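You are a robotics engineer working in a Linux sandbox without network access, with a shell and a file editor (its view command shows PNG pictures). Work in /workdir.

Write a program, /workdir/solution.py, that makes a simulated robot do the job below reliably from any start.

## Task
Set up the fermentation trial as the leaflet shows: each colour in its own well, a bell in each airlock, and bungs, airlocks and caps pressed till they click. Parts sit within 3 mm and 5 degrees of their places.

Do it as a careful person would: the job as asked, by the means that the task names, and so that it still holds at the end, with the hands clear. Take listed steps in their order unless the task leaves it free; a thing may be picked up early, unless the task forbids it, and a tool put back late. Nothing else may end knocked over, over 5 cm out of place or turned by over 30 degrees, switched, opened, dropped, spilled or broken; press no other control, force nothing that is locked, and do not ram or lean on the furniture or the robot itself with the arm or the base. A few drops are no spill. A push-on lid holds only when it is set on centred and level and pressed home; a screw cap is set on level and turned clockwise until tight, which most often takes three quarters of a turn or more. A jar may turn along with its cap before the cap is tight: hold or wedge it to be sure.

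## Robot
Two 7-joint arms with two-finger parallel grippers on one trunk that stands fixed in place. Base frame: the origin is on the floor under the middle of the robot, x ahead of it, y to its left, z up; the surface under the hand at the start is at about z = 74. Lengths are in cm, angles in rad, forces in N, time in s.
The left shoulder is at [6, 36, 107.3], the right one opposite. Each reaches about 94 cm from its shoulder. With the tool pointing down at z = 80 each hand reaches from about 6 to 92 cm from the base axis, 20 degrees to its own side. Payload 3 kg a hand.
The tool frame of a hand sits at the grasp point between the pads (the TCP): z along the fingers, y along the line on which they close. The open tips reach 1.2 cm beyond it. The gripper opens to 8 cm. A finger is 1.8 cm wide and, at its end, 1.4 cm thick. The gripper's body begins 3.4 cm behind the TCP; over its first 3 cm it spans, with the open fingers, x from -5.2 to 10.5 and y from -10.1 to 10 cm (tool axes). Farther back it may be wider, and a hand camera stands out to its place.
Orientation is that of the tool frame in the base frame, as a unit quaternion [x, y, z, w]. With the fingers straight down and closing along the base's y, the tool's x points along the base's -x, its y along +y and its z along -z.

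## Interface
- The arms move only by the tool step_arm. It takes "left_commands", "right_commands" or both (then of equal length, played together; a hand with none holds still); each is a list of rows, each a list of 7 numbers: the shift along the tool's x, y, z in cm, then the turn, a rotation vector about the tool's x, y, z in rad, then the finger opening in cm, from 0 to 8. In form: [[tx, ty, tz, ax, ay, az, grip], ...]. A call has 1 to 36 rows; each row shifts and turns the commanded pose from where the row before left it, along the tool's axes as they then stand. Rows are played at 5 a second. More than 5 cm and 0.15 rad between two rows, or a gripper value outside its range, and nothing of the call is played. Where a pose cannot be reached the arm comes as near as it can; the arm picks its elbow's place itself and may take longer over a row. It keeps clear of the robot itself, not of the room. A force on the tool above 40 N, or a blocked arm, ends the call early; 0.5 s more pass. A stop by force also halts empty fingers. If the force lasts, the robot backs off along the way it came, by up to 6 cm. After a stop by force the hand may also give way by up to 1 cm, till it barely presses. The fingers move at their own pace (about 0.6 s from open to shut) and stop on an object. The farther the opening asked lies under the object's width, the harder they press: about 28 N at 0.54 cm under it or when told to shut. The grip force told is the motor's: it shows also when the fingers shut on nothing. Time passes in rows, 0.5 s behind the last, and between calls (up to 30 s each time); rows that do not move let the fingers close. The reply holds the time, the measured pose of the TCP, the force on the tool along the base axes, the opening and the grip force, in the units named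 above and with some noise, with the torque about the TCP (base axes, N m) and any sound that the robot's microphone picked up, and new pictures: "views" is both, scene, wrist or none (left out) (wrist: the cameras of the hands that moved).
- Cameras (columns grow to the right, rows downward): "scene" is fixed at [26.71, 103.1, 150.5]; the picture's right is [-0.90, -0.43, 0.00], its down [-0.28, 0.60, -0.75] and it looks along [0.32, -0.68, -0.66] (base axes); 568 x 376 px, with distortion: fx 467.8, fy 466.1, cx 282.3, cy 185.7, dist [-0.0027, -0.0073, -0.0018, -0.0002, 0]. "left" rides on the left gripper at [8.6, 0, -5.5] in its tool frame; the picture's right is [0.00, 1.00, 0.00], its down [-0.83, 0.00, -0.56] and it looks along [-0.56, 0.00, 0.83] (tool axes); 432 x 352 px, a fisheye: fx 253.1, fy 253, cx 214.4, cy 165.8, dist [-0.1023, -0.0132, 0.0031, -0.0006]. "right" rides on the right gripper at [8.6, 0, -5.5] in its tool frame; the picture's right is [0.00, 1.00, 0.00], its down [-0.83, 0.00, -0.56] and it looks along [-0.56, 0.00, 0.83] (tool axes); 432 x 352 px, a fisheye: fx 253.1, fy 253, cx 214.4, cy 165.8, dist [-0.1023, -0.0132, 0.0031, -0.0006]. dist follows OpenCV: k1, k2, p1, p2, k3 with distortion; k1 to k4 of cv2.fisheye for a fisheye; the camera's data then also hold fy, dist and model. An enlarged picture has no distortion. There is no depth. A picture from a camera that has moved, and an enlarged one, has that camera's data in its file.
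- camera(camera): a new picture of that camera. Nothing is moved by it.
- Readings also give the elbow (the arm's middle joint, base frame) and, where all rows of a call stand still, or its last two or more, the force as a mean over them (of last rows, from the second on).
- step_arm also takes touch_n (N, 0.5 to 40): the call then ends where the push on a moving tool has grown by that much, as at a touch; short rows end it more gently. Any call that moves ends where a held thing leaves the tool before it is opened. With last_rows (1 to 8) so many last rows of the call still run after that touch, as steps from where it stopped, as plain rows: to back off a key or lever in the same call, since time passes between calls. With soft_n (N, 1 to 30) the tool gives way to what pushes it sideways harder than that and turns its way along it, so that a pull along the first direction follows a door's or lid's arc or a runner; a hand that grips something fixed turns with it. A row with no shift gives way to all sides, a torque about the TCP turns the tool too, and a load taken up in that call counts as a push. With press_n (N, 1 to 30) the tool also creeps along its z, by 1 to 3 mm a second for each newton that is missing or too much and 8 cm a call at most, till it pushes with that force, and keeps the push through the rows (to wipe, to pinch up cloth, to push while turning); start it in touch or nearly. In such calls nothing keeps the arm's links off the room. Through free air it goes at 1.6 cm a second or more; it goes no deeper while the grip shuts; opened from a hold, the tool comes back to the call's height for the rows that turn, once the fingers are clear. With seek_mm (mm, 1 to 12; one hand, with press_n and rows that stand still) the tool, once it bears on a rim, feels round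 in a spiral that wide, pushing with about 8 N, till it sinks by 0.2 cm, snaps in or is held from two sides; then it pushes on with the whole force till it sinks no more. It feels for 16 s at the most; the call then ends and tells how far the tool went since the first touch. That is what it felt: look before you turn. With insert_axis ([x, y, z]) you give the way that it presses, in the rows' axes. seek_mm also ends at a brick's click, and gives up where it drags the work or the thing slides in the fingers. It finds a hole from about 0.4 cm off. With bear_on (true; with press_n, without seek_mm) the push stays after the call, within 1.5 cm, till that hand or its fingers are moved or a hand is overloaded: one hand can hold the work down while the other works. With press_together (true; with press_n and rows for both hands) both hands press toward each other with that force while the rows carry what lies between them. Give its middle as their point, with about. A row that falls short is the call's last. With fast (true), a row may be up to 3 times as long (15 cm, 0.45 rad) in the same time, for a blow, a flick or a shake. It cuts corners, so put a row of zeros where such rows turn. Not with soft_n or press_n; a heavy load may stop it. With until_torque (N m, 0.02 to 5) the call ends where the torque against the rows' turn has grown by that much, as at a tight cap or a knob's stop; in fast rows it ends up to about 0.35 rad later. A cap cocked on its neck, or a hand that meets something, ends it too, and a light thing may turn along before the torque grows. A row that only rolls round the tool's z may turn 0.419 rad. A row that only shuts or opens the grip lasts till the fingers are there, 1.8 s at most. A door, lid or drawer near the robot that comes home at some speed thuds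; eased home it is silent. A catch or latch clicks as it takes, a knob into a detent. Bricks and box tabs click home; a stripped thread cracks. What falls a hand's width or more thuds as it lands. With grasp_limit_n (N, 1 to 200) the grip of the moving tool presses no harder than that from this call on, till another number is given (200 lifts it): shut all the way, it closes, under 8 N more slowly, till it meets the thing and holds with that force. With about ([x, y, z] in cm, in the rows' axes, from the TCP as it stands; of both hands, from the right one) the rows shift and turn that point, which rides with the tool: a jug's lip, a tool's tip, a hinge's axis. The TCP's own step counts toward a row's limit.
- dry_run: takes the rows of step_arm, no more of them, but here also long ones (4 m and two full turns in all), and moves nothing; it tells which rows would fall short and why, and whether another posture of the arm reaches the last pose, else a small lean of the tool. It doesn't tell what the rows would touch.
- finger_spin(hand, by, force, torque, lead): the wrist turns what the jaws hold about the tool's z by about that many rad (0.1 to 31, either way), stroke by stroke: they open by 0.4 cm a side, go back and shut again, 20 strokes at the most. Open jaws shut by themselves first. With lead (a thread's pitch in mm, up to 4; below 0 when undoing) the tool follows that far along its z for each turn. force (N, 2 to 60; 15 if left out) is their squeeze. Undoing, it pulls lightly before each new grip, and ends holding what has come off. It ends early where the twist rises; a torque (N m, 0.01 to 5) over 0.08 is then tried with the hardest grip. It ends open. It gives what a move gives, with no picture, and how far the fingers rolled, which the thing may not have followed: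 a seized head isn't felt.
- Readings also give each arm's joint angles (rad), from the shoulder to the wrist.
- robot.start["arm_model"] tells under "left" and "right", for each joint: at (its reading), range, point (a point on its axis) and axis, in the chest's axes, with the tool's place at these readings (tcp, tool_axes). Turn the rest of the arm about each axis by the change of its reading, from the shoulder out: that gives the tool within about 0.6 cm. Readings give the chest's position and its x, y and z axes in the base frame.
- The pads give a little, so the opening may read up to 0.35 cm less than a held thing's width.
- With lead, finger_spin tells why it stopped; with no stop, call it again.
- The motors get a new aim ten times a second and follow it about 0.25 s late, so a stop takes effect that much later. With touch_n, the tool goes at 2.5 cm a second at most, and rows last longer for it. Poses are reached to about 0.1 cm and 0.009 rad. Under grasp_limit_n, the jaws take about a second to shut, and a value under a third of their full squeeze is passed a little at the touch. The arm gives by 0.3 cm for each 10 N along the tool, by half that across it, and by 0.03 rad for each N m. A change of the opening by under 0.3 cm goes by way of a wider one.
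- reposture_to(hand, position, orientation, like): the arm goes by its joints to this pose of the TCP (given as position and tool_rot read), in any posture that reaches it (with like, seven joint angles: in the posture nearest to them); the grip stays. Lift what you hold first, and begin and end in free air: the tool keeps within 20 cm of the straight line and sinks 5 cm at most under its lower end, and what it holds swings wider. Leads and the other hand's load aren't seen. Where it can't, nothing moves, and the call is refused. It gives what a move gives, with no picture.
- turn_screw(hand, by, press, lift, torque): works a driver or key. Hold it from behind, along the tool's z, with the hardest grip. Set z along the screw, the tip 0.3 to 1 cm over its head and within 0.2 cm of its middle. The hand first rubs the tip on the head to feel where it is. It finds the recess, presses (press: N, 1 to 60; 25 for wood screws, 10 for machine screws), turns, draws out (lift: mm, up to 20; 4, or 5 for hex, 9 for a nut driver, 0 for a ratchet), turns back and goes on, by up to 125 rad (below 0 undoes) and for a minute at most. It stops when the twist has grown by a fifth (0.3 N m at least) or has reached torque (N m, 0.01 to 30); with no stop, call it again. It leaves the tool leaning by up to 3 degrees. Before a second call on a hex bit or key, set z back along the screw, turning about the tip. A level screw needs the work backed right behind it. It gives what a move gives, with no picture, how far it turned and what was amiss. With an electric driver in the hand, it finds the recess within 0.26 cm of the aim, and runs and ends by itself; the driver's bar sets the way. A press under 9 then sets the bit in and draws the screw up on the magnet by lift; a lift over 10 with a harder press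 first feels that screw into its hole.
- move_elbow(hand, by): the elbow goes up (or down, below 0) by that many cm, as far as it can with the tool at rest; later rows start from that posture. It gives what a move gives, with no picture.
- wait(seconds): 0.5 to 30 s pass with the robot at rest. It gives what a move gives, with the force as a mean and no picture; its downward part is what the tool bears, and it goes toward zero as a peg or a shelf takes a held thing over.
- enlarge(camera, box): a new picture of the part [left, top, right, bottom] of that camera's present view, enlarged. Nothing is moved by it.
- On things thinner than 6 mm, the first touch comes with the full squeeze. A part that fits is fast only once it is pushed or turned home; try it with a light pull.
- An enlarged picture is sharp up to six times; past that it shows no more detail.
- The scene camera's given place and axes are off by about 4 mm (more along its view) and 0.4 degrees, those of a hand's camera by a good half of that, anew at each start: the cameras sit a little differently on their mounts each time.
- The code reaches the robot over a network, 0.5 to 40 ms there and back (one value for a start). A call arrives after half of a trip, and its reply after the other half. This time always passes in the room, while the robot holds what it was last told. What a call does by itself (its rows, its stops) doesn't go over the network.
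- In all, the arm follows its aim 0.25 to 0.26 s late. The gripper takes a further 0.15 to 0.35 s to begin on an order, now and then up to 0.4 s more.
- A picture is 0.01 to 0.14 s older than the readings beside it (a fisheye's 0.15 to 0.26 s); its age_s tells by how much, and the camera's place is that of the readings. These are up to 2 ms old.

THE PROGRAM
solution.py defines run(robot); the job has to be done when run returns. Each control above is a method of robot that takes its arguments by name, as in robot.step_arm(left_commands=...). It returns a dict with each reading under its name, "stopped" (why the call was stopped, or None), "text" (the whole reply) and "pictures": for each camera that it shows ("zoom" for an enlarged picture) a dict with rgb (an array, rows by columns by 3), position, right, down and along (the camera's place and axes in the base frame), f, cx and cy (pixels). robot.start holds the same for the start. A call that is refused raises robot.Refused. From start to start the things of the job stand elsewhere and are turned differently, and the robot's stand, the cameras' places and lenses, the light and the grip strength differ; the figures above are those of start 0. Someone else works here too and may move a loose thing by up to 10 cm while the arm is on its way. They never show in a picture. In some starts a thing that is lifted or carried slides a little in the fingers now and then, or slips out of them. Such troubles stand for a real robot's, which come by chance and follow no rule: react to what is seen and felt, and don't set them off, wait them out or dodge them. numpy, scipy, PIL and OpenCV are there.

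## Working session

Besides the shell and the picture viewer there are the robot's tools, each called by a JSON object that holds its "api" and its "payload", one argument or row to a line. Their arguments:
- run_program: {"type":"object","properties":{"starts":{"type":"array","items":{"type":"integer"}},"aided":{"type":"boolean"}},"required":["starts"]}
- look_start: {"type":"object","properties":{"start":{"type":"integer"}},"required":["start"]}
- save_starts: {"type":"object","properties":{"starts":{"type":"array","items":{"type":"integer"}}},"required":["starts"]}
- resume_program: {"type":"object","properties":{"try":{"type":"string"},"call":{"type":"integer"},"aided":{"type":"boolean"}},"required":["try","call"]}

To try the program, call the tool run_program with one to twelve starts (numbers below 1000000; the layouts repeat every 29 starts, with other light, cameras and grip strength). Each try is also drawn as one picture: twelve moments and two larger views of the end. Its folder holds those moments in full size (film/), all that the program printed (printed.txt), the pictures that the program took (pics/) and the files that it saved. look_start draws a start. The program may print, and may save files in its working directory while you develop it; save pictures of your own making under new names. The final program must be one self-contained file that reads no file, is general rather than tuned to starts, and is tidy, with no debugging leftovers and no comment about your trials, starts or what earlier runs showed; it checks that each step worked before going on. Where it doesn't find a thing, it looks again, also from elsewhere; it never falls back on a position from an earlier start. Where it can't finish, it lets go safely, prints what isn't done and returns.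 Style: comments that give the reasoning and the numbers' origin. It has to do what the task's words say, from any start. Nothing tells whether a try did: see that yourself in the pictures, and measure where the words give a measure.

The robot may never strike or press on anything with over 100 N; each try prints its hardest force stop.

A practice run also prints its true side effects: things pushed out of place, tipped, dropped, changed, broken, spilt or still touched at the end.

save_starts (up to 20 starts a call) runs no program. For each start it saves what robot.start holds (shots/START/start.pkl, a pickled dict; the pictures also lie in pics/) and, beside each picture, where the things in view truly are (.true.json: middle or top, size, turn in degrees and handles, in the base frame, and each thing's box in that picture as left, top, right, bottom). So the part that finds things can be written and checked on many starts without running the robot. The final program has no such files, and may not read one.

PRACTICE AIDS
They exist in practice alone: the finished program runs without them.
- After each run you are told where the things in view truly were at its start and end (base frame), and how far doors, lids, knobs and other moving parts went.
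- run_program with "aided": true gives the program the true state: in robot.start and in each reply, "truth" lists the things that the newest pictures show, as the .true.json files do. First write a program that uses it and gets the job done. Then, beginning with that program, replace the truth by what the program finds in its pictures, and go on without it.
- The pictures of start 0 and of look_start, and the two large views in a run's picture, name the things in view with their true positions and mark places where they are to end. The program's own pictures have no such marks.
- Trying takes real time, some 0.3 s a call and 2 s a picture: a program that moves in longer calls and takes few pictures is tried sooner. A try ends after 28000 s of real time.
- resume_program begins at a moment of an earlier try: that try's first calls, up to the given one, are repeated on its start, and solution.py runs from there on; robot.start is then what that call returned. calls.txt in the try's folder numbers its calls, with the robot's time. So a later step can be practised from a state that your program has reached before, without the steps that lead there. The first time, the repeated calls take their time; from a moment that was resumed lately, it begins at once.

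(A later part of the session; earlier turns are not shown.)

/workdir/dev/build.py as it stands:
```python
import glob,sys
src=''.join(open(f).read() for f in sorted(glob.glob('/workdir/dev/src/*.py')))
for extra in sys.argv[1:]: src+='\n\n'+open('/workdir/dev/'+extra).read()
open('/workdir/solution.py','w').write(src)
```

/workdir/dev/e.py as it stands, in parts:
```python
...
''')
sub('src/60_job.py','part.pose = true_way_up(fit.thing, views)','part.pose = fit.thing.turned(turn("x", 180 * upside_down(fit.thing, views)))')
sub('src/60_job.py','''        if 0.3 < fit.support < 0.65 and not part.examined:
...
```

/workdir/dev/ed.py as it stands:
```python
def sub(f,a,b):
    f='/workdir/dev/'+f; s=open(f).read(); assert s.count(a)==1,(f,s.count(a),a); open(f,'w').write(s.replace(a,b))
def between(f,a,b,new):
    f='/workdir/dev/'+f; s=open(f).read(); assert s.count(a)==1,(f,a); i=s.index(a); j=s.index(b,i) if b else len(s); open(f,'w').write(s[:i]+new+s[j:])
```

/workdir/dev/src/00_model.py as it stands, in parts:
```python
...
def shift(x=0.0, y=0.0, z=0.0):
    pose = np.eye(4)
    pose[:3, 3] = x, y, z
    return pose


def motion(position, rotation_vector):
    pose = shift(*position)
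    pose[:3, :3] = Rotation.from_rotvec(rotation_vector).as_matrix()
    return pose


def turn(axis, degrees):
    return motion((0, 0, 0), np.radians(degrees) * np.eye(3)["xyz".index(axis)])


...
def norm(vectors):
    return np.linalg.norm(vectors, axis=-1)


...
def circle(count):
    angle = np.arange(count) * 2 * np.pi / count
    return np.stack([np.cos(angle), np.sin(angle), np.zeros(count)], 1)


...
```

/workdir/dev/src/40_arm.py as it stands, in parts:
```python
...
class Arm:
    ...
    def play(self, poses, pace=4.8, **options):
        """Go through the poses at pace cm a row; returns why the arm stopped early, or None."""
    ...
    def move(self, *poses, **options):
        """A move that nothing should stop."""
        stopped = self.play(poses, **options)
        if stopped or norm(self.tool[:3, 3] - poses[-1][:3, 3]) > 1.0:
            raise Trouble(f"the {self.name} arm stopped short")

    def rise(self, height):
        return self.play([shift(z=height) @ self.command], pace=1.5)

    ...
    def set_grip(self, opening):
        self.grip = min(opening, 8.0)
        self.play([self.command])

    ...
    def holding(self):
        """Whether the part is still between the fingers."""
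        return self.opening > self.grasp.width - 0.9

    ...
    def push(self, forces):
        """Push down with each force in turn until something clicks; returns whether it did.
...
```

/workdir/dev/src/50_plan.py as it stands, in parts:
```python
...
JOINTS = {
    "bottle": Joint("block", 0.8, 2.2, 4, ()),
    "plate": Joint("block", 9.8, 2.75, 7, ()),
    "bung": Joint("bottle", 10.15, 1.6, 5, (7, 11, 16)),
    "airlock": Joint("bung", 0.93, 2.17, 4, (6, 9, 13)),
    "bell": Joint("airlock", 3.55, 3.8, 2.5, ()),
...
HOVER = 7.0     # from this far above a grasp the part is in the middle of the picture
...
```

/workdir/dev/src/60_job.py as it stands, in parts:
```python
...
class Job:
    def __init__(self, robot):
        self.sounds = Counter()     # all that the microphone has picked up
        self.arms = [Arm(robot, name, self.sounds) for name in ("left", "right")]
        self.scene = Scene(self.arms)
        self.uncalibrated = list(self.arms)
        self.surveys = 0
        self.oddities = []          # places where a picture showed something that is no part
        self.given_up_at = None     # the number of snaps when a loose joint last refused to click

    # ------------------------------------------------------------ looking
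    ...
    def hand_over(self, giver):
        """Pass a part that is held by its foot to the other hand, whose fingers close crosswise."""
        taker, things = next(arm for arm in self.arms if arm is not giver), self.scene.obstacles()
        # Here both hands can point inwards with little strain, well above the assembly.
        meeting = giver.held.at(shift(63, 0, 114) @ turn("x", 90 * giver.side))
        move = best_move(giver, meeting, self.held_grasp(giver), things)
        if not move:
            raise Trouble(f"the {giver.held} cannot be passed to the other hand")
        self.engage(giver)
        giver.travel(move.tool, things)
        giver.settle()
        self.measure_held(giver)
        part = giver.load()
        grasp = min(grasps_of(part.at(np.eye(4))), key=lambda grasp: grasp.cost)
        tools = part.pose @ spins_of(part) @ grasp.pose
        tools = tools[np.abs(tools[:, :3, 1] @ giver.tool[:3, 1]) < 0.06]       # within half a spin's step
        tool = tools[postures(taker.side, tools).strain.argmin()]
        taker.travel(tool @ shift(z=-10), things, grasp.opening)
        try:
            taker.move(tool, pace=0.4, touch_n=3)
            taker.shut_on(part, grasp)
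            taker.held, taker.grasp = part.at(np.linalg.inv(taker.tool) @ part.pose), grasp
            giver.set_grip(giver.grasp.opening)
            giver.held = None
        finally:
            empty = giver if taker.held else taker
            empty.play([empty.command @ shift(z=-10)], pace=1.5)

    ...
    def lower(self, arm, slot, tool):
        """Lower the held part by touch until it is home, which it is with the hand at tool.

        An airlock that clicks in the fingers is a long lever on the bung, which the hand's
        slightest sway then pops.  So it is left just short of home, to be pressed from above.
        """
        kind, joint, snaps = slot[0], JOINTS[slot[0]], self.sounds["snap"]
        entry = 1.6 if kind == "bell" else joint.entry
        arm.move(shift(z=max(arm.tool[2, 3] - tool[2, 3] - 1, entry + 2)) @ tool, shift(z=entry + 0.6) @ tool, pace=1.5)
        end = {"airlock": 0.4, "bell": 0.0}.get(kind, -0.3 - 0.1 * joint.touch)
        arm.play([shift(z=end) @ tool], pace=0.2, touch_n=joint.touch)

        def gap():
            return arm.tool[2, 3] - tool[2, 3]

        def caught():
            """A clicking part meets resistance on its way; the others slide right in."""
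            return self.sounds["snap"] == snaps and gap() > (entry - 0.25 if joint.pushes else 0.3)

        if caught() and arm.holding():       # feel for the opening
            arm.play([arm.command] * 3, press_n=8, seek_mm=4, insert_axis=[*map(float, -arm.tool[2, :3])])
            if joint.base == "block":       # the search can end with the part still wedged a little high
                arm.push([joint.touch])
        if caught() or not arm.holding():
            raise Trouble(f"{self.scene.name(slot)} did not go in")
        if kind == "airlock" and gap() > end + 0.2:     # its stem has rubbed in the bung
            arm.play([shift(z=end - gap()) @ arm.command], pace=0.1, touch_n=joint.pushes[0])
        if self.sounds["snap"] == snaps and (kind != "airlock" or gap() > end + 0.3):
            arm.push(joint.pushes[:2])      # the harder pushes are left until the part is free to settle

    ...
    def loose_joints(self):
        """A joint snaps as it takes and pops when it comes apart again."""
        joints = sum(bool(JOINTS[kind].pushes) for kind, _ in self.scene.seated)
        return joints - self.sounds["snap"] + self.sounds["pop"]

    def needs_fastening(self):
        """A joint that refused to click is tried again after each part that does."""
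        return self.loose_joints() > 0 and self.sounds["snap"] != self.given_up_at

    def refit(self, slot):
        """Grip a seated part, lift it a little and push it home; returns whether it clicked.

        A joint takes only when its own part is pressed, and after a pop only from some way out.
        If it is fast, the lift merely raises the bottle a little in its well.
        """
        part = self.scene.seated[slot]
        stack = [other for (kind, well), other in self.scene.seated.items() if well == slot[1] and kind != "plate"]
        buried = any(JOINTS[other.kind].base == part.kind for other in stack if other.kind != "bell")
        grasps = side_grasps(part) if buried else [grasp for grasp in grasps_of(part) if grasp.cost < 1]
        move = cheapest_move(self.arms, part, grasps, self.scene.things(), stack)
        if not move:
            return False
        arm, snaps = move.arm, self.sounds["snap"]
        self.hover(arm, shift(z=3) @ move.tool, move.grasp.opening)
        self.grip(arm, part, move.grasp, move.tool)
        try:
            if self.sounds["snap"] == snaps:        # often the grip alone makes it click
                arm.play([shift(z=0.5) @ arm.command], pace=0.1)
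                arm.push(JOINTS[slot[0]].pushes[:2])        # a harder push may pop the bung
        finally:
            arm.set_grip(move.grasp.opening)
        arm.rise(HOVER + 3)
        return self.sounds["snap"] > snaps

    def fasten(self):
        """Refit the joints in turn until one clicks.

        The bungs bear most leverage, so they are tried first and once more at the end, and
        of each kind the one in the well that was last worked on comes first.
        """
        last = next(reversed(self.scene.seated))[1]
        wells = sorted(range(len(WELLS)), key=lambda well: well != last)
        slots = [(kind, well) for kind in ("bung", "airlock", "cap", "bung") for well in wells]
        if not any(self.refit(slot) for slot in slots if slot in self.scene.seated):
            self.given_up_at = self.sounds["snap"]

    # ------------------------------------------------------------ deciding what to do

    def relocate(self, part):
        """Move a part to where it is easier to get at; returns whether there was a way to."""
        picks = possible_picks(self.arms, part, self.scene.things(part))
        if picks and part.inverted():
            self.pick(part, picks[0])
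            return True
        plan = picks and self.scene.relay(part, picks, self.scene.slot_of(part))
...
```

{"api": "resume_program", "payload": {
  "try": "042_start193",
  "call": 499,
  "aided": true
}}

```text
start 193: the program ran to its end; ended at 1019 s after 22 calls; force stops 0; side effects: ft blue lock is still touched; picture: runs/043_start193/film.png
truly, at the start (base frame, cm): bottle block middle [73.0, 6.8, 79.9], turned -86.0 degrees; neck plate middle [85.2, 12.5, 76.0], turned -90.0 degrees; red label bottle middle [58.5, 41.4, 79.9], turned -75.0 degrees; airlock bell middle [61.4, 7.7, 75.4], turned -40.0 degrees; green label bottle middle [53.1, 50.5, 79.9], turned 6.0 degrees; airlock bell middle [68.0, -20.2, 75.4], turned 147.0 degrees; blue label bottle middle [81.4, 46.1, 79.9], turned -62.0 degrees; airlock bell middle [68.5, -24.9, 75.4], turned -177.0 degrees; red bung middle [80.9, 32.0, 75.5], turned 155.0 degrees; red airlock middle [55.2, -28.3, 77.7], turned -58.0 degrees; red dust cap middle [76.3, -36.2, 74.7], turned 17.0 degrees; green bung middle [70.7, 28.8, 75.5], turned -6.0 degrees; green airlock middle [59.9, -13.0, 77.7], turned -83.0 degrees; green dust cap middle [52.3, -7.8, 74.7], turned 141.0 degrees; blue bung middle [56.3, 18.1, 75.5], turned -60.0 degrees; blue airlock middle [54.7, 11.7, 77.7], turned -157.0 degrees
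truly, at the end (base frame, cm): bottle block middle [73.0, 6.8, 79.9], turned -86.0 degrees; neck plate middle [73.0, 6.8, 84.2], turned -86.0 degrees; red label bottle middle [72.4, 15.4, 80.7], turned -97.0 degrees; airlock bell middle [73.1, 6.9, 91.0], turned -44.0 degrees; green label bottle middle [73.0, 6.8, 80.7], turned -39.0 degrees; airlock bell middle [73.9, -1.8, 91.0], turned -179.0 degrees; blue label bottle middle [73.8, -1.7, 80.7], turned -95.0 degrees; airlock bell middle [72.3, 15.4, 91.0], turned -88.0 degrees; red bung middle [72.4, 15.4, 86.6], turned 135.0 degrees; red airlock middle [72.4, 15.4, 89.6], turned 48.0 degrees; red dust cap middle [76.3, -36.2, 74.7], turned 17.0 degrees; green bung middle [73.0, 6.8, 86.6], turned -21.0 degrees; green airlock middle [73.0, 6.8, 89.6], turned -67.0 degrees; green dust cap middle [73.0, 6.8, 93.2], turned 163.0 degrees; blue bung middle [73.8, -1.8, 86.6], turned -68.0 degrees; blue airlock middle [73.9, -1.8, 89.6], turned -160.0 degrees
start 992.1 [72.92, -2.33, 87.97] [0.5, 0.0, 0.2] [-0.01, 0.02, -0.03] 3.18 None None
    [('k bell', [73.8, -1.7, 91.0], 0), ('bottle', [73.7, -1.6, 80.7], 0), ('e bung', [73.7, -1.7, 86.6], 0), ('irlock', [73.7, -1.7, 89.6], 0)]
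up 0.5 995.2 [72.97, -2.27, 88.44] [0.6, 0.7, -0.5] [-0.03, -0.02, -0.02] 3.18 None None
    [('k bell', [73.8, -1.6, 91.4], 0), ('bottle', [73.7, -1.6, 80.7], 0), ('e bung', [73.8, -1.6, 87.0], 0), ('irlock', [73.8, -1.6, 90.1], 0)]
down 997.6 [72.98, -2.42, 87.97] [0.3, -0.7, 0.0] [0.01, -0.02, -0.02] 3.18 None stopped in row 9 (le
    [('k bell', [73.9, -1.8, 91.0], 0), ('bottle', [73.7, -1.7, 80.7], 0), ('e bung', [73.8, -1.8, 86.6], 0), ('irlock', [73.8, -1.7, 89.6], 0)]
up 0.5 1000.7 [72.91, -2.35, 88.43] [0.6, -0.7, 0.0] [-0.03, 0.01, -0.01] 3.18 None None
    [('k bell', [73.8, -1.7, 91.4], 0), ('bottle', [73.7, -1.7, 80.7], 0), ('e bung', [73.7, -1.7, 87.0], 0), ('irlock', [73.7, -1.7, 90.1], 0)]
down 1003.4 [72.95, -2.41, 87.98] [-0.8, 0.4, -0.3] [0.04, -0.01, -0.02] 3.18 None stopped in row 11 (l
    [('k bell', [73.8, -1.8, 91.0], 0), ('bottle', [73.7, -1.7, 80.7], 0), ('e bung', [73.8, -1.7, 86.6], 0), ('irlock', [73.8, -1.7, 89.6], 0)]
up 1.0 1007.5 [73.07, -2.33, 88.74] [0.2, 0.4, -0.9] [0.02, 0.03, -0.02] 3.18 None None
    [('k bell', [73.9, -1.7, 91.7], 0), ('bottle', [73.8, -1.7, 80.7], 0), ('e bung', [73.9, -1.7, 87.3], 0), ('irlock', [73.9, -1.7, 90.4], 0)]
down 1011.2 [73.0, -2.42, 87.97] [0.3, -0.7, 1.4] [0.0, 0.04, 0.0] 3.18 None stopped in row 16 (l
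    [('k bell', [73.9, -1.8, 91.0], 0), ('bottle', [73.7, -1.7, 80.7], 0), ('e bung', [73.8, -1.7, 86.6], 0), ('irlock', [73.8, -1.7, 89.6], 0)]
up 1.0 1015.3 [73.04, -2.36, 88.88] [-0.1, 0.1, -1.1] [0.01, 0.03, 0.02] 3.18 None None
    [('k bell', [73.9, -1.7, 91.9], 0), ('bottle', [73.7, -1.7, 80.7], 0), ('e bung', [73.8, -1.7, 87.5], 0), ('irlock', [73.8, -1.7, 90.5], 0)]
down 1018.9 [73.06, -2.42, 88.0] [-0.2, -0.2, 1.0] [0.04, -0.04, 0.02] 3.18 None stopped in row 15 (l
    [('k bell', [73.9, -1.8, 91.0], 0), ('bottle', [73.8, -1.7, 80.7], 0), ('e bung', [73.8, -1.8, 86.6], 0), ('irlock', [73.9, -1.8, 89.6], 0)]
```

```bash
cd /workdir/dev; cat > x_exp2.py <<'EOF'
_run2=run
def run(robot):
    np.set_printoptions(suppress=True,precision=2)
    rng=np.random.default_rng(SEED)
    H='left'; snd=Counter()
    robot.start['pictures']=robot.camera(camera=H)['pictures']
    arm=Arm(robot,H,snd); arm.grip=0.0
    T0=arm.tool.copy()
    down=lambda: [*map(float,-arm.tool[2,:3])]
    def z(): return round(arm.tool[2,3]-T0[2,3],2)
    def lift(): arm.play([shift(z=0.5)@arm.command],pace=0.1)
    def v0(): lift(); arm.push((7,11))
    def v1():
        lift(); arm.set_grip(5.8); arm.play([shift(z=-0.5)@arm.command],pace=0.2); arm.set_grip(0); 
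        if not done(): arm.push((7,11))
    def v2():
        lift()
        for f in (7,11):
            arm.play([shift(z=-1.2-0.1*f)@arm.command],pace=0.1,touch_n=f,soft_n=1)
            if done(): break
    def v3():
        lift(); arm.play([shift(z=-.45)@arm.command],pace=0.1); arm.play([arm.command]*12,press_n=10,insert_axis=down())
    def v4(): lift(); arm.push((7,11,16))
    st={'n':0}
    def done(): return snd['snap']>st['n']
    def pop():
        p=snd['pop']
        for a in (4,-4,7,-7,10,-10):
            arm.play([T0@turn('z',a)],pace=0.2)
            if snd['pop']>p: break
        arm.play([T0],pace=.2)
        return snd['pop']>p,a
    V=dict(v0=v0,v1=v1,v2=v2,v3=v3)
    res={k:[] for k in V}
    loose=True
    for i in range(N):
        k=list(V)[(i+SEED)%len(V)]
        if not loose:
            ok,a=pop()
            if not ok: print('no pop'); break
            if snd['snap']>st['n']+1: print('resnap at pop')
        arm.set_grip(5.8)
        arm.play([shift(*rng.normal(0,.08,2),0)@T0@motion((0,0,0),rng.normal(0,.005,3))],pace=.2)
        st['n']=snd['snap']; p0=snd['pop']
        arm.set_grip(0)
        if done(): print(k,'grip alone'); loose=False; continue
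        try: V[k]()
        except Trouble as e: print(k,e)
        print(k,done(),'pop',snd['pop']-p0,'z',z(),'xy',(arm.tool-T0)[:2,3],dict(snd))
        res[k].append(int(done())); loose=not done() or snd['pop']>p0
    print(res)
SEED=0; N=24
EOF
python build.py x_exp2.py
```

```text
(no output)
```

{"api": "resume_program", "payload": {
  "try": "042_start193",
  "call": 499,
  "aided": true
}}

```text
start 193: the program ran to its end; ended at 1260 s after 196 calls; force stops 0; side effects: ft blue bung is still touched; ft blue lock is still touched; picture: runs/044_start193/film.png
truly, at the start (base frame, cm): bottle block middle [73.0, 6.8, 79.9], turned -86.0 degrees; neck plate middle [85.2, 12.5, 76.0], turned -90.0 degrees; red label bottle middle [58.5, 41.4, 79.9], turned -75.0 degrees; airlock bell middle [61.4, 7.7, 75.4], turned -40.0 degrees; green label bottle middle [53.1, 50.5, 79.9], turned 6.0 degrees; airlock bell middle [68.0, -20.2, 75.4], turned 147.0 degrees; blue label bottle middle [81.4, 46.1, 79.9], turned -62.0 degrees; airlock bell middle [68.5, -24.9, 75.4], turned -177.0 degrees; red bung middle [80.9, 32.0, 75.5], turned 155.0 degrees; red airlock middle [55.2, -28.3, 77.7], turned -58.0 degrees; red dust cap middle [76.3, -36.2, 74.7], turned 17.0 degrees; green bung middle [70.7, 28.8, 75.5], turned -6.0 degrees; green airlock middle [59.9, -13.0, 77.7], turned -83.0 degrees; green dust cap middle [52.3, -7.8, 74.7], turned 141.0 degrees; blue bung middle [56.3, 18.1, 75.5], turned -60.0 degrees; blue airlock middle [54.7, 11.7, 77.7], turned -157.0 degrees
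truly, at the end (base frame, cm): bottle block middle [73.0, 6.8, 79.9], turned -86.0 degrees; neck plate middle [73.1, 6.8, 84.2], turned -86.0 degrees; red label bottle middle [72.4, 15.4, 80.7], turned -97.0 degrees; airlock bell middle [73.1, 6.9, 91.0], turned -44.0 degrees; green label bottle middle [73.0, 6.8, 80.7], turned -39.0 degrees; blue label bottle middle [73.8, -1.6, 80.7], turned -91.0 degrees; airlock bell middle [72.3, 15.4, 91.0], turned -88.0 degrees; red bung middle [72.4, 15.4, 86.6], turned 135.0 degrees; red airlock middle [72.4, 15.4, 89.6], turned 48.0 degrees; red dust cap middle [76.3, -36.2, 74.7], turned 17.0 degrees; green bung middle [73.0, 6.8, 86.6], turned -21.0 degrees; green airlock middle [73.0, 6.8, 89.6], turned -67.0 degrees; green dust cap middle [73.0, 6.8, 93.2], turned 163.0 degrees; blue bung middle [73.8, -1.6, 86.6], turned -67.0 degrees; blue airlock middle [73.7, -1.6, 89.6], turned -154.0 degrees; blue dust cap middle [73.7, -1.6, 93.2], turned -9.0 degrees
v0 False pop 0 z 0.01 xy [ 0.13 -0.08] {}
v1 False pop 0 z -0.13 xy [0.09 0.05] {}
v2 False pop 0 z 0.0 xy [ 0.03 -0.04] {}
v3 False pop 0 z -0.09 xy [ 0.02 -0.08] {}
v0 grip alone
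v1 True pop 0 z -0.18 xy [-0.07 -0.06] {'snap': 2, 'pop': 1}
v2 True pop 0 z -0.02 xy [-0.05 -0.06] {'snap': 3, 'pop': 2}
v3 True pop 0 z -0.24 xy [0. 0.] {'snap': 4, 'pop': 3}
resnap at pop
v0 False pop 1 z -0.07 xy [-0.1   0.17] {'snap': 5, 'pop': 5}
v1 True pop 0 z -0.17 xy [-0.05  0.12] {'snap': 6, 'pop': 5}
resnap at pop
v2 False pop 1 z 0.03 xy [ 0.09 -0.2 ] {'snap': 7, 'pop': 7}
v3 False pop 0 z -0.11 xy [ 0.14 -0.02] {'snap': 7, 'pop': 7}
v0 True pop 0 z -0.62 xy [ 0.01 -0.09] {'snap': 8, 'pop': 7}
v1 True pop 0 z -0.21 xy [-0.02  0.1 ] {'snap': 9, 'pop': 8}
v2 True pop 0 z -0.12 xy [0.12 0.02] {'snap': 10, 'pop': 9}
v3 True pop 0 z -0.13 xy [0.   0.02] {'snap': 11, 'pop': 10}
v0 False pop 0 z -0.27 xy [-0.09  0.05] {'snap': 11, 'pop': 11}
v1 True pop 0 z -0.29 xy [0.22 0.07] {'snap': 12, 'pop': 11}
v2 False pop 0 z -0.11 xy [-0.05 -0.02] {'snap': 12, 'pop': 12}
v3 True pop 0 z 0.03 xy [0.22 0.  ] {'snap': 13, 'pop': 12}
v0 grip alone
v1 True pop 0 z -0.2 xy [-0.12 -0.16] {'snap': 15, 'pop': 14}
v2 True pop 0 z -0.14 xy [-0.06 -0.03] {'snap': 16, 'pop': 15}
v3 True pop 0 z -0.14 xy [0.05 0.07] {'snap': 17, 'pop': 16}
{'v0': [0, 0, 1, 0], 'v1': [0, 1, 1, 1, 1, 1], 'v2': [0, 1, 0, 1, 0, 1], 'v3': [0, 1, 0, 1, 1, 1]}
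```

```bash
cd /workdir/dev; cat > x_exp3.py <<'EOF'
_run2=run
def run(robot):
    np.set_printoptions(suppress=True,precision=2)
    rng=np.random.default_rng(1)
    H='left'; snd=Counter()
    robot.start['pictures']=robot.camera(camera=H)['pictures']
    arm=Arm(robot,H,snd); arm.grip=0.0
    T0=arm.tool.copy()
    def tr():
        t=robot.camera(camera='scene').get('truth',[])
        d={x['name'][-4:]:np.array(x['centre']) for x in t if norm(np.array(x['centre'][:2])-T0[:2,3])<3}
        return (d['bung']-d['ttle']) if 'bung' in d and 'ttle' in d else None
    def peck(T,off,f=7):
        arm.play([shift(z=0.5)@arm.command, shift(*off,0.5)@T],pace=0.15)
        s,p=snd['snap'],snd['pop']
        arm.push([f]); return snd['snap']-s,snd['pop']-p
    def pop():
        p=snd['pop']
        for a in (4,-4,7,-7,10,-10):
            arm.play([T0@turn('z',a)],pace=0.2)
            if snd['pop']>p: break
        arm.play([T0],pace=.2)
    for off in [(.1,-.1),(0,0),(.1,.1),(-.1,-.1),(-.1,.1),(-.15,.15),(-.2,.2)]:
        r=peck(T0,off); print(off,r,(arm.tool-T0)[:3,3],tr())
        if r[0]: break
    pattern=[(0,0)]+[tuple(s[:2]) for s in 0.15*circle(5)]
    for i in range(9):
        fast=snd['snap']>snd['pop']
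        if fast and i%3: pop()
        arm.set_grip(5.8)
        T=shift(*rng.normal(0,.1,2),0)@T0@motion((0,0,0),rng.normal(0,.005,3))
        arm.play([T],pace=.2)
        fast=snd['snap']>snd['pop']; s=snd['snap']
        arm.set_grip(0)
        out=[]
        for off in pattern:
            if snd['snap']>s: break
            out.append(peck(T,off))
        print('fast' if fast else 'loose',(T-T0)[:2,3],out,dict(snd))
EOF
python build.py x_exp3.py
```

```text
(no output)
```

{"api": "resume_program", "payload": {
  "try": "042_start193",
  "call": 499,
  "aided": true
}}

```text
start 193: the program ran to its end; ended at 1209 s after 123 calls; force stops 0; side effects: ft blue bung is still touched; ft blue lock is still touched; picture: runs/045_start193/film.png
truly, at the start (base frame, cm): bottle block middle [73.0, 6.8, 79.9], turned -86.0 degrees; neck plate middle [85.2, 12.5, 76.0], turned -90.0 degrees; red label bottle middle [58.5, 41.4, 79.9], turned -75.0 degrees; airlock bell middle [61.4, 7.7, 75.4], turned -40.0 degrees; green label bottle middle [53.1, 50.5, 79.9], turned 6.0 degrees; airlock bell middle [68.0, -20.2, 75.4], turned 147.0 degrees; blue label bottle middle [81.4, 46.1, 79.9], turned -62.0 degrees; airlock bell middle [68.5, -24.9, 75.4], turned -177.0 degrees; red bung middle [80.9, 32.0, 75.5], turned 155.0 degrees; red airlock middle [55.2, -28.3, 77.7], turned -58.0 degrees; red dust cap middle [76.3, -36.2, 74.7], turned 17.0 degrees; green bung middle [70.7, 28.8, 75.5], turned -6.0 degrees; green airlock middle [59.9, -13.0, 77.7], turned -83.0 degrees; green dust cap middle [52.3, -7.8, 74.7], turned 141.0 degrees; blue bung middle [56.3, 18.1, 75.5], turned -60.0 degrees; blue airlock middle [54.7, 11.7, 77.7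], turned -157.0 degrees
truly, at the end (base frame, cm): bottle block middle [73.0, 6.8, 79.9], turned -86.0 degrees; neck plate middle [73.0, 6.8, 84.2], turned -86.0 degrees; red label bottle middle [72.4, 15.4, 80.7], turned -97.0 degrees; airlock bell middle [73.1, 6.9, 91.0], turned -44.0 degrees; green label bottle middle [73.0, 6.8, 80.7], turned -39.0 degrees; airlock bell middle [73.7, -1.8, 91.0], turned -177.0 degrees; blue label bottle middle [73.7, -1.7, 80.7], turned -99.0 degrees; airlock bell middle [72.3, 15.4, 91.0], turned -88.0 degrees; red bung middle [72.4, 15.4, 86.6], turned 135.0 degrees; red airlock middle [72.4, 15.4, 89.6], turned 48.0 degrees; red dust cap middle [76.3, -36.2, 74.7], turned 17.0 degrees; green bung middle [73.0, 6.8, 86.6], turned -21.0 degrees; green airlock middle [73.0, 6.8, 89.6], turned -67.0 degrees; green dust cap middle [73.0, 6.8, 93.2], turned 163.0 degrees; blue bung middle [73.7, -1.7, 86.6], turned -68.0 degrees; blue airlock middle [73.7, -1.7, 89.6], turned -160.0 degrees
(0.1, -0.1) (0, 0) [ 0.21 -0.17  0.04] [ 0.1 -0.1  5.9]
(0, 0) (0, 0) [ 0.04 -0.03  0.  ] [0.  0.  5.9]
(0.1, 0.1) (0, 0) [0.05 0.06 0.  ] [0.  0.  5.9]
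(-0.1, -0.1) (0, 0) [-0.1  -0.06  0.01] [0.  0.  5.9]
(-0.1, 0.1) (0, 0) [-0.05  0.04 -0.01] [0.1 0.  5.8]
(-0.15, 0.15) (0, 0) [-0.17  0.17  0.  ] [-0.1  0.1  5.9]
(-0.2, 0.2) (0, 0) [-0.21  0.22 -0.01] [-0.1  0.   5.9]
loose [0.03 0.08] [(0, 0), (0, 0), (0, 0), (0, 0), (0, 0), (0, 0)] {}
loose [ 0.04 -0.05] [(0, 0), (0, 0), (0, 0), (0, 0), (0, 0), (0, 0)] {}
loose [0.   0.05] [(1, 0)] {'snap': 1}
fast [0.06 0.  ] [(0, 1), (0, 0), (0, 0), (0, 0), (0, 0), (0, 0)] {'snap': 1, 'pop': 1}
loose [ 0.   -0.03] [(0, 0), (0, 0), (0, 0), (0, 0), (0, 0), (0, 0)] {'snap': 1, 'pop': 1}
loose [-0.19 -0.02] [(1, 0)] {'snap': 2, 'pop': 1}
fast [ 0.21 -0.11] [(0, 0), (0, 0), (0, 0), (0, 0), (0, 0), (0, 0)] {'snap': 2, 'pop': 2}
loose [ 0.07 -0.05] [(0, 0), (0, 0), (1, 0)] {'snap': 3, 'pop': 2}
loose [-0.12 -0.07] [(1, 0)] {'snap': 4, 'pop': 3}
```

```bash
cd /workdir/dev; cat > x_exp4.py <<'EOF'
_run2=run
def run(robot):
    np.set_printoptions(suppress=True,precision=2)
    rng=np.random.default_rng(2)
    H='left'; snd=Counter()
    robot.start['pictures']=robot.camera(camera=H)['pictures']
    arm=Arm(robot,H,snd); arm.grip=0.0
    T0=arm.tool.copy()
    fast=lambda: snd['snap']>snd['pop']
    def pop():
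        for a in (5,-5,8,-8,10,-10):
            arm.play([T0@turn('z',a)],pace=0.2)
            if not fast(): break
        arm.set_grip(5.8)
    def trial(forces,**o):
        arm.play([shift(z=0.5)@arm.command],pace=0.1)
        s=snd['snap']
        for f in forces:
            arm.play([shift(z=-1.2-0.1*f)@arm.command],pace=0.1,touch_n=f,**o)
            if snd['snap']>s: return f
    for i in range(20):
        if i:
            T=shift(*rng.normal(0,.07,3))@T0@motion((0,0,0),rng.normal(0,.005,3))
            if fast() and i%5: arm.play([T0],pace=.2); arm.set_grip(0); pop()
            arm.play([T],pace=.2)
        was=fast(); s,p=snd['snap'],snd['pop']
        arm.set_grip(0)
        o={'soft_n':1} if i%2 else {}
        r='grip' if snd['snap']>s else trial((7,11,16,21),**o)
        p1=snd['pop']; d=(arm.tool-T0)[:3,3]
        arm.set_grip(5.8)
        print('fast' if was else 'loose',o,r,'pop',p1-p,snd['pop']-p1,d)
EOF
python build.py x_exp4.py
```

```text
(no output)
```

{"api": "resume_program", "payload": {
  "try": "042_start193",
  "call": 499,
  "aided": true
}}

```text
start 193: the program ran to its end; ended at 1265 s after 175 calls; force stops 0; side effects: none; picture: runs/046_start193/film.png
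truly, at the start (base frame, cm): bottle block middle [73.0, 6.8, 79.9], turned -86.0 degrees; neck plate middle [85.2, 12.5, 76.0], turned -90.0 degrees; red label bottle middle [58.5, 41.4, 79.9], turned -75.0 degrees; airlock bell middle [61.4, 7.7, 75.4], turned -40.0 degrees; green label bottle middle [53.1, 50.5, 79.9], turned 6.0 degrees; airlock bell middle [68.0, -20.2, 75.4], turned 147.0 degrees; blue label bottle middle [81.4, 46.1, 79.9], turned -62.0 degrees; airlock bell middle [68.5, -24.9, 75.4], turned -177.0 degrees; red bung middle [80.9, 32.0, 75.5], turned 155.0 degrees; red airlock middle [55.2, -28.3, 77.7], turned -58.0 degrees; red dust cap middle [76.3, -36.2, 74.7], turned 17.0 degrees; green bung middle [70.7, 28.8, 75.5], turned -6.0 degrees; green airlock middle [59.9, -13.0, 77.7], turned -83.0 degrees; green dust cap middle [52.3, -7.8, 74.7], turned 141.0 degrees; blue bung middle [56.3, 18.1, 75.5], turned -60.0 degrees; blue airlock middle [54.7, 11.7, 77.7], turned -157.0 degrees
truly, at the end (base frame, cm): bottle block middle [73.0, 6.8, 79.9], turned -86.0 degrees; neck plate middle [73.0, 6.9, 84.2], turned -86.0 degrees; red label bottle middle [72.4, 15.4, 80.7], turned -97.0 degrees; airlock bell middle [73.1, 6.9, 91.0], turned -44.0 degrees; green label bottle middle [73.0, 6.8, 80.7], turned -39.0 degrees; airlock bell middle [73.9, -1.8, 91.0], turned 167.0 degrees; blue label bottle middle [73.7, -1.7, 80.7], turned -96.0 degrees; airlock bell middle [72.3, 15.4, 91.0], turned -88.0 degrees; red bung middle [72.4, 15.4, 86.6], turned 135.0 degrees; red airlock middle [72.4, 15.4, 89.6], turned 48.0 degrees; red dust cap middle [76.3, -36.2, 74.7], turned 17.0 degrees; green bung middle [73.0, 6.8, 86.6], turned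 -21.0 degrees; green airlock middle [73.0, 6.8, 89.6], turned -67.0 degrees; green dust cap middle [73.0, 6.8, 93.2], turned 163.0 degrees; blue bung middle [73.7, -1.7, 86.6], turned -78.0 degrees; blue airlock middle [73.7, -1.7, 89.6], turned -173.0 degrees
loose {} None pop 0 0 [ 0.14 -0.11 -0.01]
loose {'soft_n': 1} None pop 0 0 [ 0.07 -0.16  0.01]
loose {} None pop 0 0 [ 0.09 -0.03  0.01]
loose {'soft_n': 1} None pop 0 0 [-0.01 -0.11  0.01]
loose {} None pop 0 0 [ 0.09 -0.12  0.05]
loose {'soft_n': 1} 7 pop 0 0 [-0.12  0.03  0.22]
loose {} 7 pop 0 0 [ 0.   -0.08 -0.06]
loose {'soft_n': 1} 7 pop 0 0 [ 0.02  0.02 -0.29]
loose {} 7 pop 0 0 [ 0.   -0.09 -0.12]
loose {'soft_n': 1} 7 pop 0 0 [-0.06 -0.01  0.01]
fast {} None pop 0 0 [ 0.01 -0.02  0.06]
loose {'soft_n': 1} 7 pop 0 0 [ 0.05 -0.04 -0.2 ]
loose {} 7 pop 0 0 [-0.12 -0.19 -0.06]
loose {'soft_n': 1} 7 pop 0 0 [-0.12  0.02 -0.16]
loose {} None pop 0 0 [ 0.06  0.01 -0.08]
loose {'soft_n': 1} 11 pop 0 0 [ 0.04 -0.04 -0.1 ]
loose {} 7 pop 0 0 [ 0.06 -0.05 -0.06]
loose {'soft_n': 1} 7 pop 0 0 [ 0.    0.01 -0.16]
loose {} 7 pop 0 0 [0.09 0.06 0.09]
loose {'soft_n': 1} 21 pop 0 0 [ 0.06 -0.08 -0.09]
```

```bash
cd /workdir/dev; python - <<'EOF'
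import sys; sys.path.insert(0,'/workdir/dev')
from ed import *
f='src/60_job.py'
sub(f,'''        self.given_up_at = None     # the number of snaps when a loose joint last refused to click
''','''        self.given_up = 0           # joints that would not click
''')
sub(f,'''        if caught() and arm.holding():       # feel for the opening
''','''        if joint.base != "block":
            # Dragging a part over the rim of a stack levers at the bung, so it is lifted off between
            # tries.  These go to the same place and then round it, as far off as the rim guides it in.
            for x, y, _ in (np.zeros(3), *(0.15 * circle(6))):
                if caught() and arm.holding():
                    arm.move(shift(z=0.6) @ arm.command, shift(x, y, entry + 0.6) @ tool, pace=0.5)
                    arm.play([shift(x, y, end) @ tool], pace=0.2, touch_n=joint.touch)
        if caught() and arm.holding():       # feel for the opening
''')
sub(f,'''        """A joint that refused to click is tried again after each part that does."""
        return self.loose_joints() > 0 and self.sounds["snap"] != self.given_up_at
''','''        return self.loose_joints() > self.given_up
''')
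sub(f,'''push it home; returns whether it clicked.''','''push it home.''')
sub(f,'''        if not move:
            return False
        arm, snaps = move.arm''','''        if not move:
            return
        arm, snaps = move.arm''')
sub(f,'''        arm.rise(HOVER + 3)
        return self.sounds["snap"] > snaps
''','''        arm.rise(HOVER + 3)
''')
s=open(f).read()
a=s.index('    def fasten(self):'); b=s.index('    # ------------------------------------------------------------ deciding what to do')
s=s[:a]+'''    def fasten(self):
        """Refit the joints in turn until one fewer is loose.

        The loose one is most likely in the well that was last filled, and there the bung, which
        bears most leverage.  It can take several grips to click, so it gets most of the turns.
        """
        loose, last = self.loose_joints(), next(reversed(self.scene.seated))[1]
        likely = [(kind, last) for kind in ("bung", "bung", "airlock", "bung", "cap")]
        others = [slot for slot in self.scene.seated if JOINTS[slot[0]].pushes and slot[1] != last]
        for slot in 2 * (3 * likely + others):
            if slot in self.scene.seated:
                self.refit(slot)
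            if self.loose_joints() < loose:
                return
        self.given_up += 1

'''+s[b:]
open(f,'w').write(s)
EOF
cat > x_peck.py <<'EOF'
# stress test: aim off the seat so that parts catch on the rim
_low=Job.lower; _rng=np.random.default_rng(5)
def _lower(s,arm,slot,tool):
    if slot[0] in('airlock','cap','bell'):
        a=_rng.uniform(0,6.28); tool=shift(.2*np.cos(a),.2*np.sin(a))@tool; print('PRESS offset',slot,round(np.degrees(a)))
    _low(s,arm,slot,tool)
Job.lower=_lower
EOF
python build.py; python lint.py; python build.py x_log.py x_peck.py; sed -n '/def lower/,/def inspect/p' src/60_job.py
```

```text
unused def run
returns lower
returns confirm
attrs never read set()
2079 lines
    def lower(self, arm, slot, tool):
        """Lower the held part by touch until it is home, which it is with the hand at tool.

        An airlock that clicks in the fingers is a long lever on the bung, which the hand's
        slightest sway then pops.  So it is left just short of home, to be pressed from above.
        """
        kind, joint, snaps = slot[0], JOINTS[slot[0]], self.sounds["snap"]
        entry = 1.6 if kind == "bell" else joint.entry
        arm.move(shift(z=max(arm.tool[2, 3] - tool[2, 3] - 1, entry + 2)) @ tool, shift(z=entry + 0.6) @ tool, pace=1.5)
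        end = {"airlock": 0.4, "bell": 0.0}.get(kind, -0.3 - 0.1 * joint.touch)
        arm.play([shift(z=end) @ tool], pace=0.2, touch_n=joint.touch)

        def gap():
            return arm.tool[2, 3] - tool[2, 3]

        def caught():
            """A clicking part meets resistance on its way; the others slide right in."""
            return self.sounds["snap"] == snaps and gap() > (entry - 0.25 if joint.pushes else 0.3)

        if joint.base != "block":
            # Dragging a part over the rim of a stack levers at the bung, so it is lifted off between
            # tries.  These go to the same place and then round it, as far off as the rim guides it in.
            for x, y, _ in (np.zeros(3), *(0.15 * circle(6))):
                if caught() and arm.holding():
                    arm.move(shift(z=0.6) @ arm.command, shift(x, y, entry + 0.6) @ tool, pace=0.5)
                    arm.play([shift(x, y, end) @ tool], pace=0.2, touch_n=joint.touch)
        if caught() and arm.holding():       # feel for the opening
            arm.play([arm.command] * 3, press_n=8, seek_mm=4, insert_axis=[*map(float, -arm.tool[2, :3])])
            if joint.base == "block":       # the search can end with the part still wedged a little high
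                arm.push([joint.touch])
        if caught() or not arm.holding():
            raise Trouble(f"{self.scene.name(slot)} did not go in")
        if kind == "airlock" and gap() > end + 0.2:     # its stem has rubbed in the bung
            arm.play([shift(z=end - gap()) @ arm.command], pace=0.1, touch_n=joint.pushes[0])
        if self.sounds["snap"] == snaps and (kind != "airlock" or gap() > end + 0.3):
            arm.push(joint.pushes[:2])      # the harder pushes are left until the part is free to settle

    def inspect(self, arm, slot):
```

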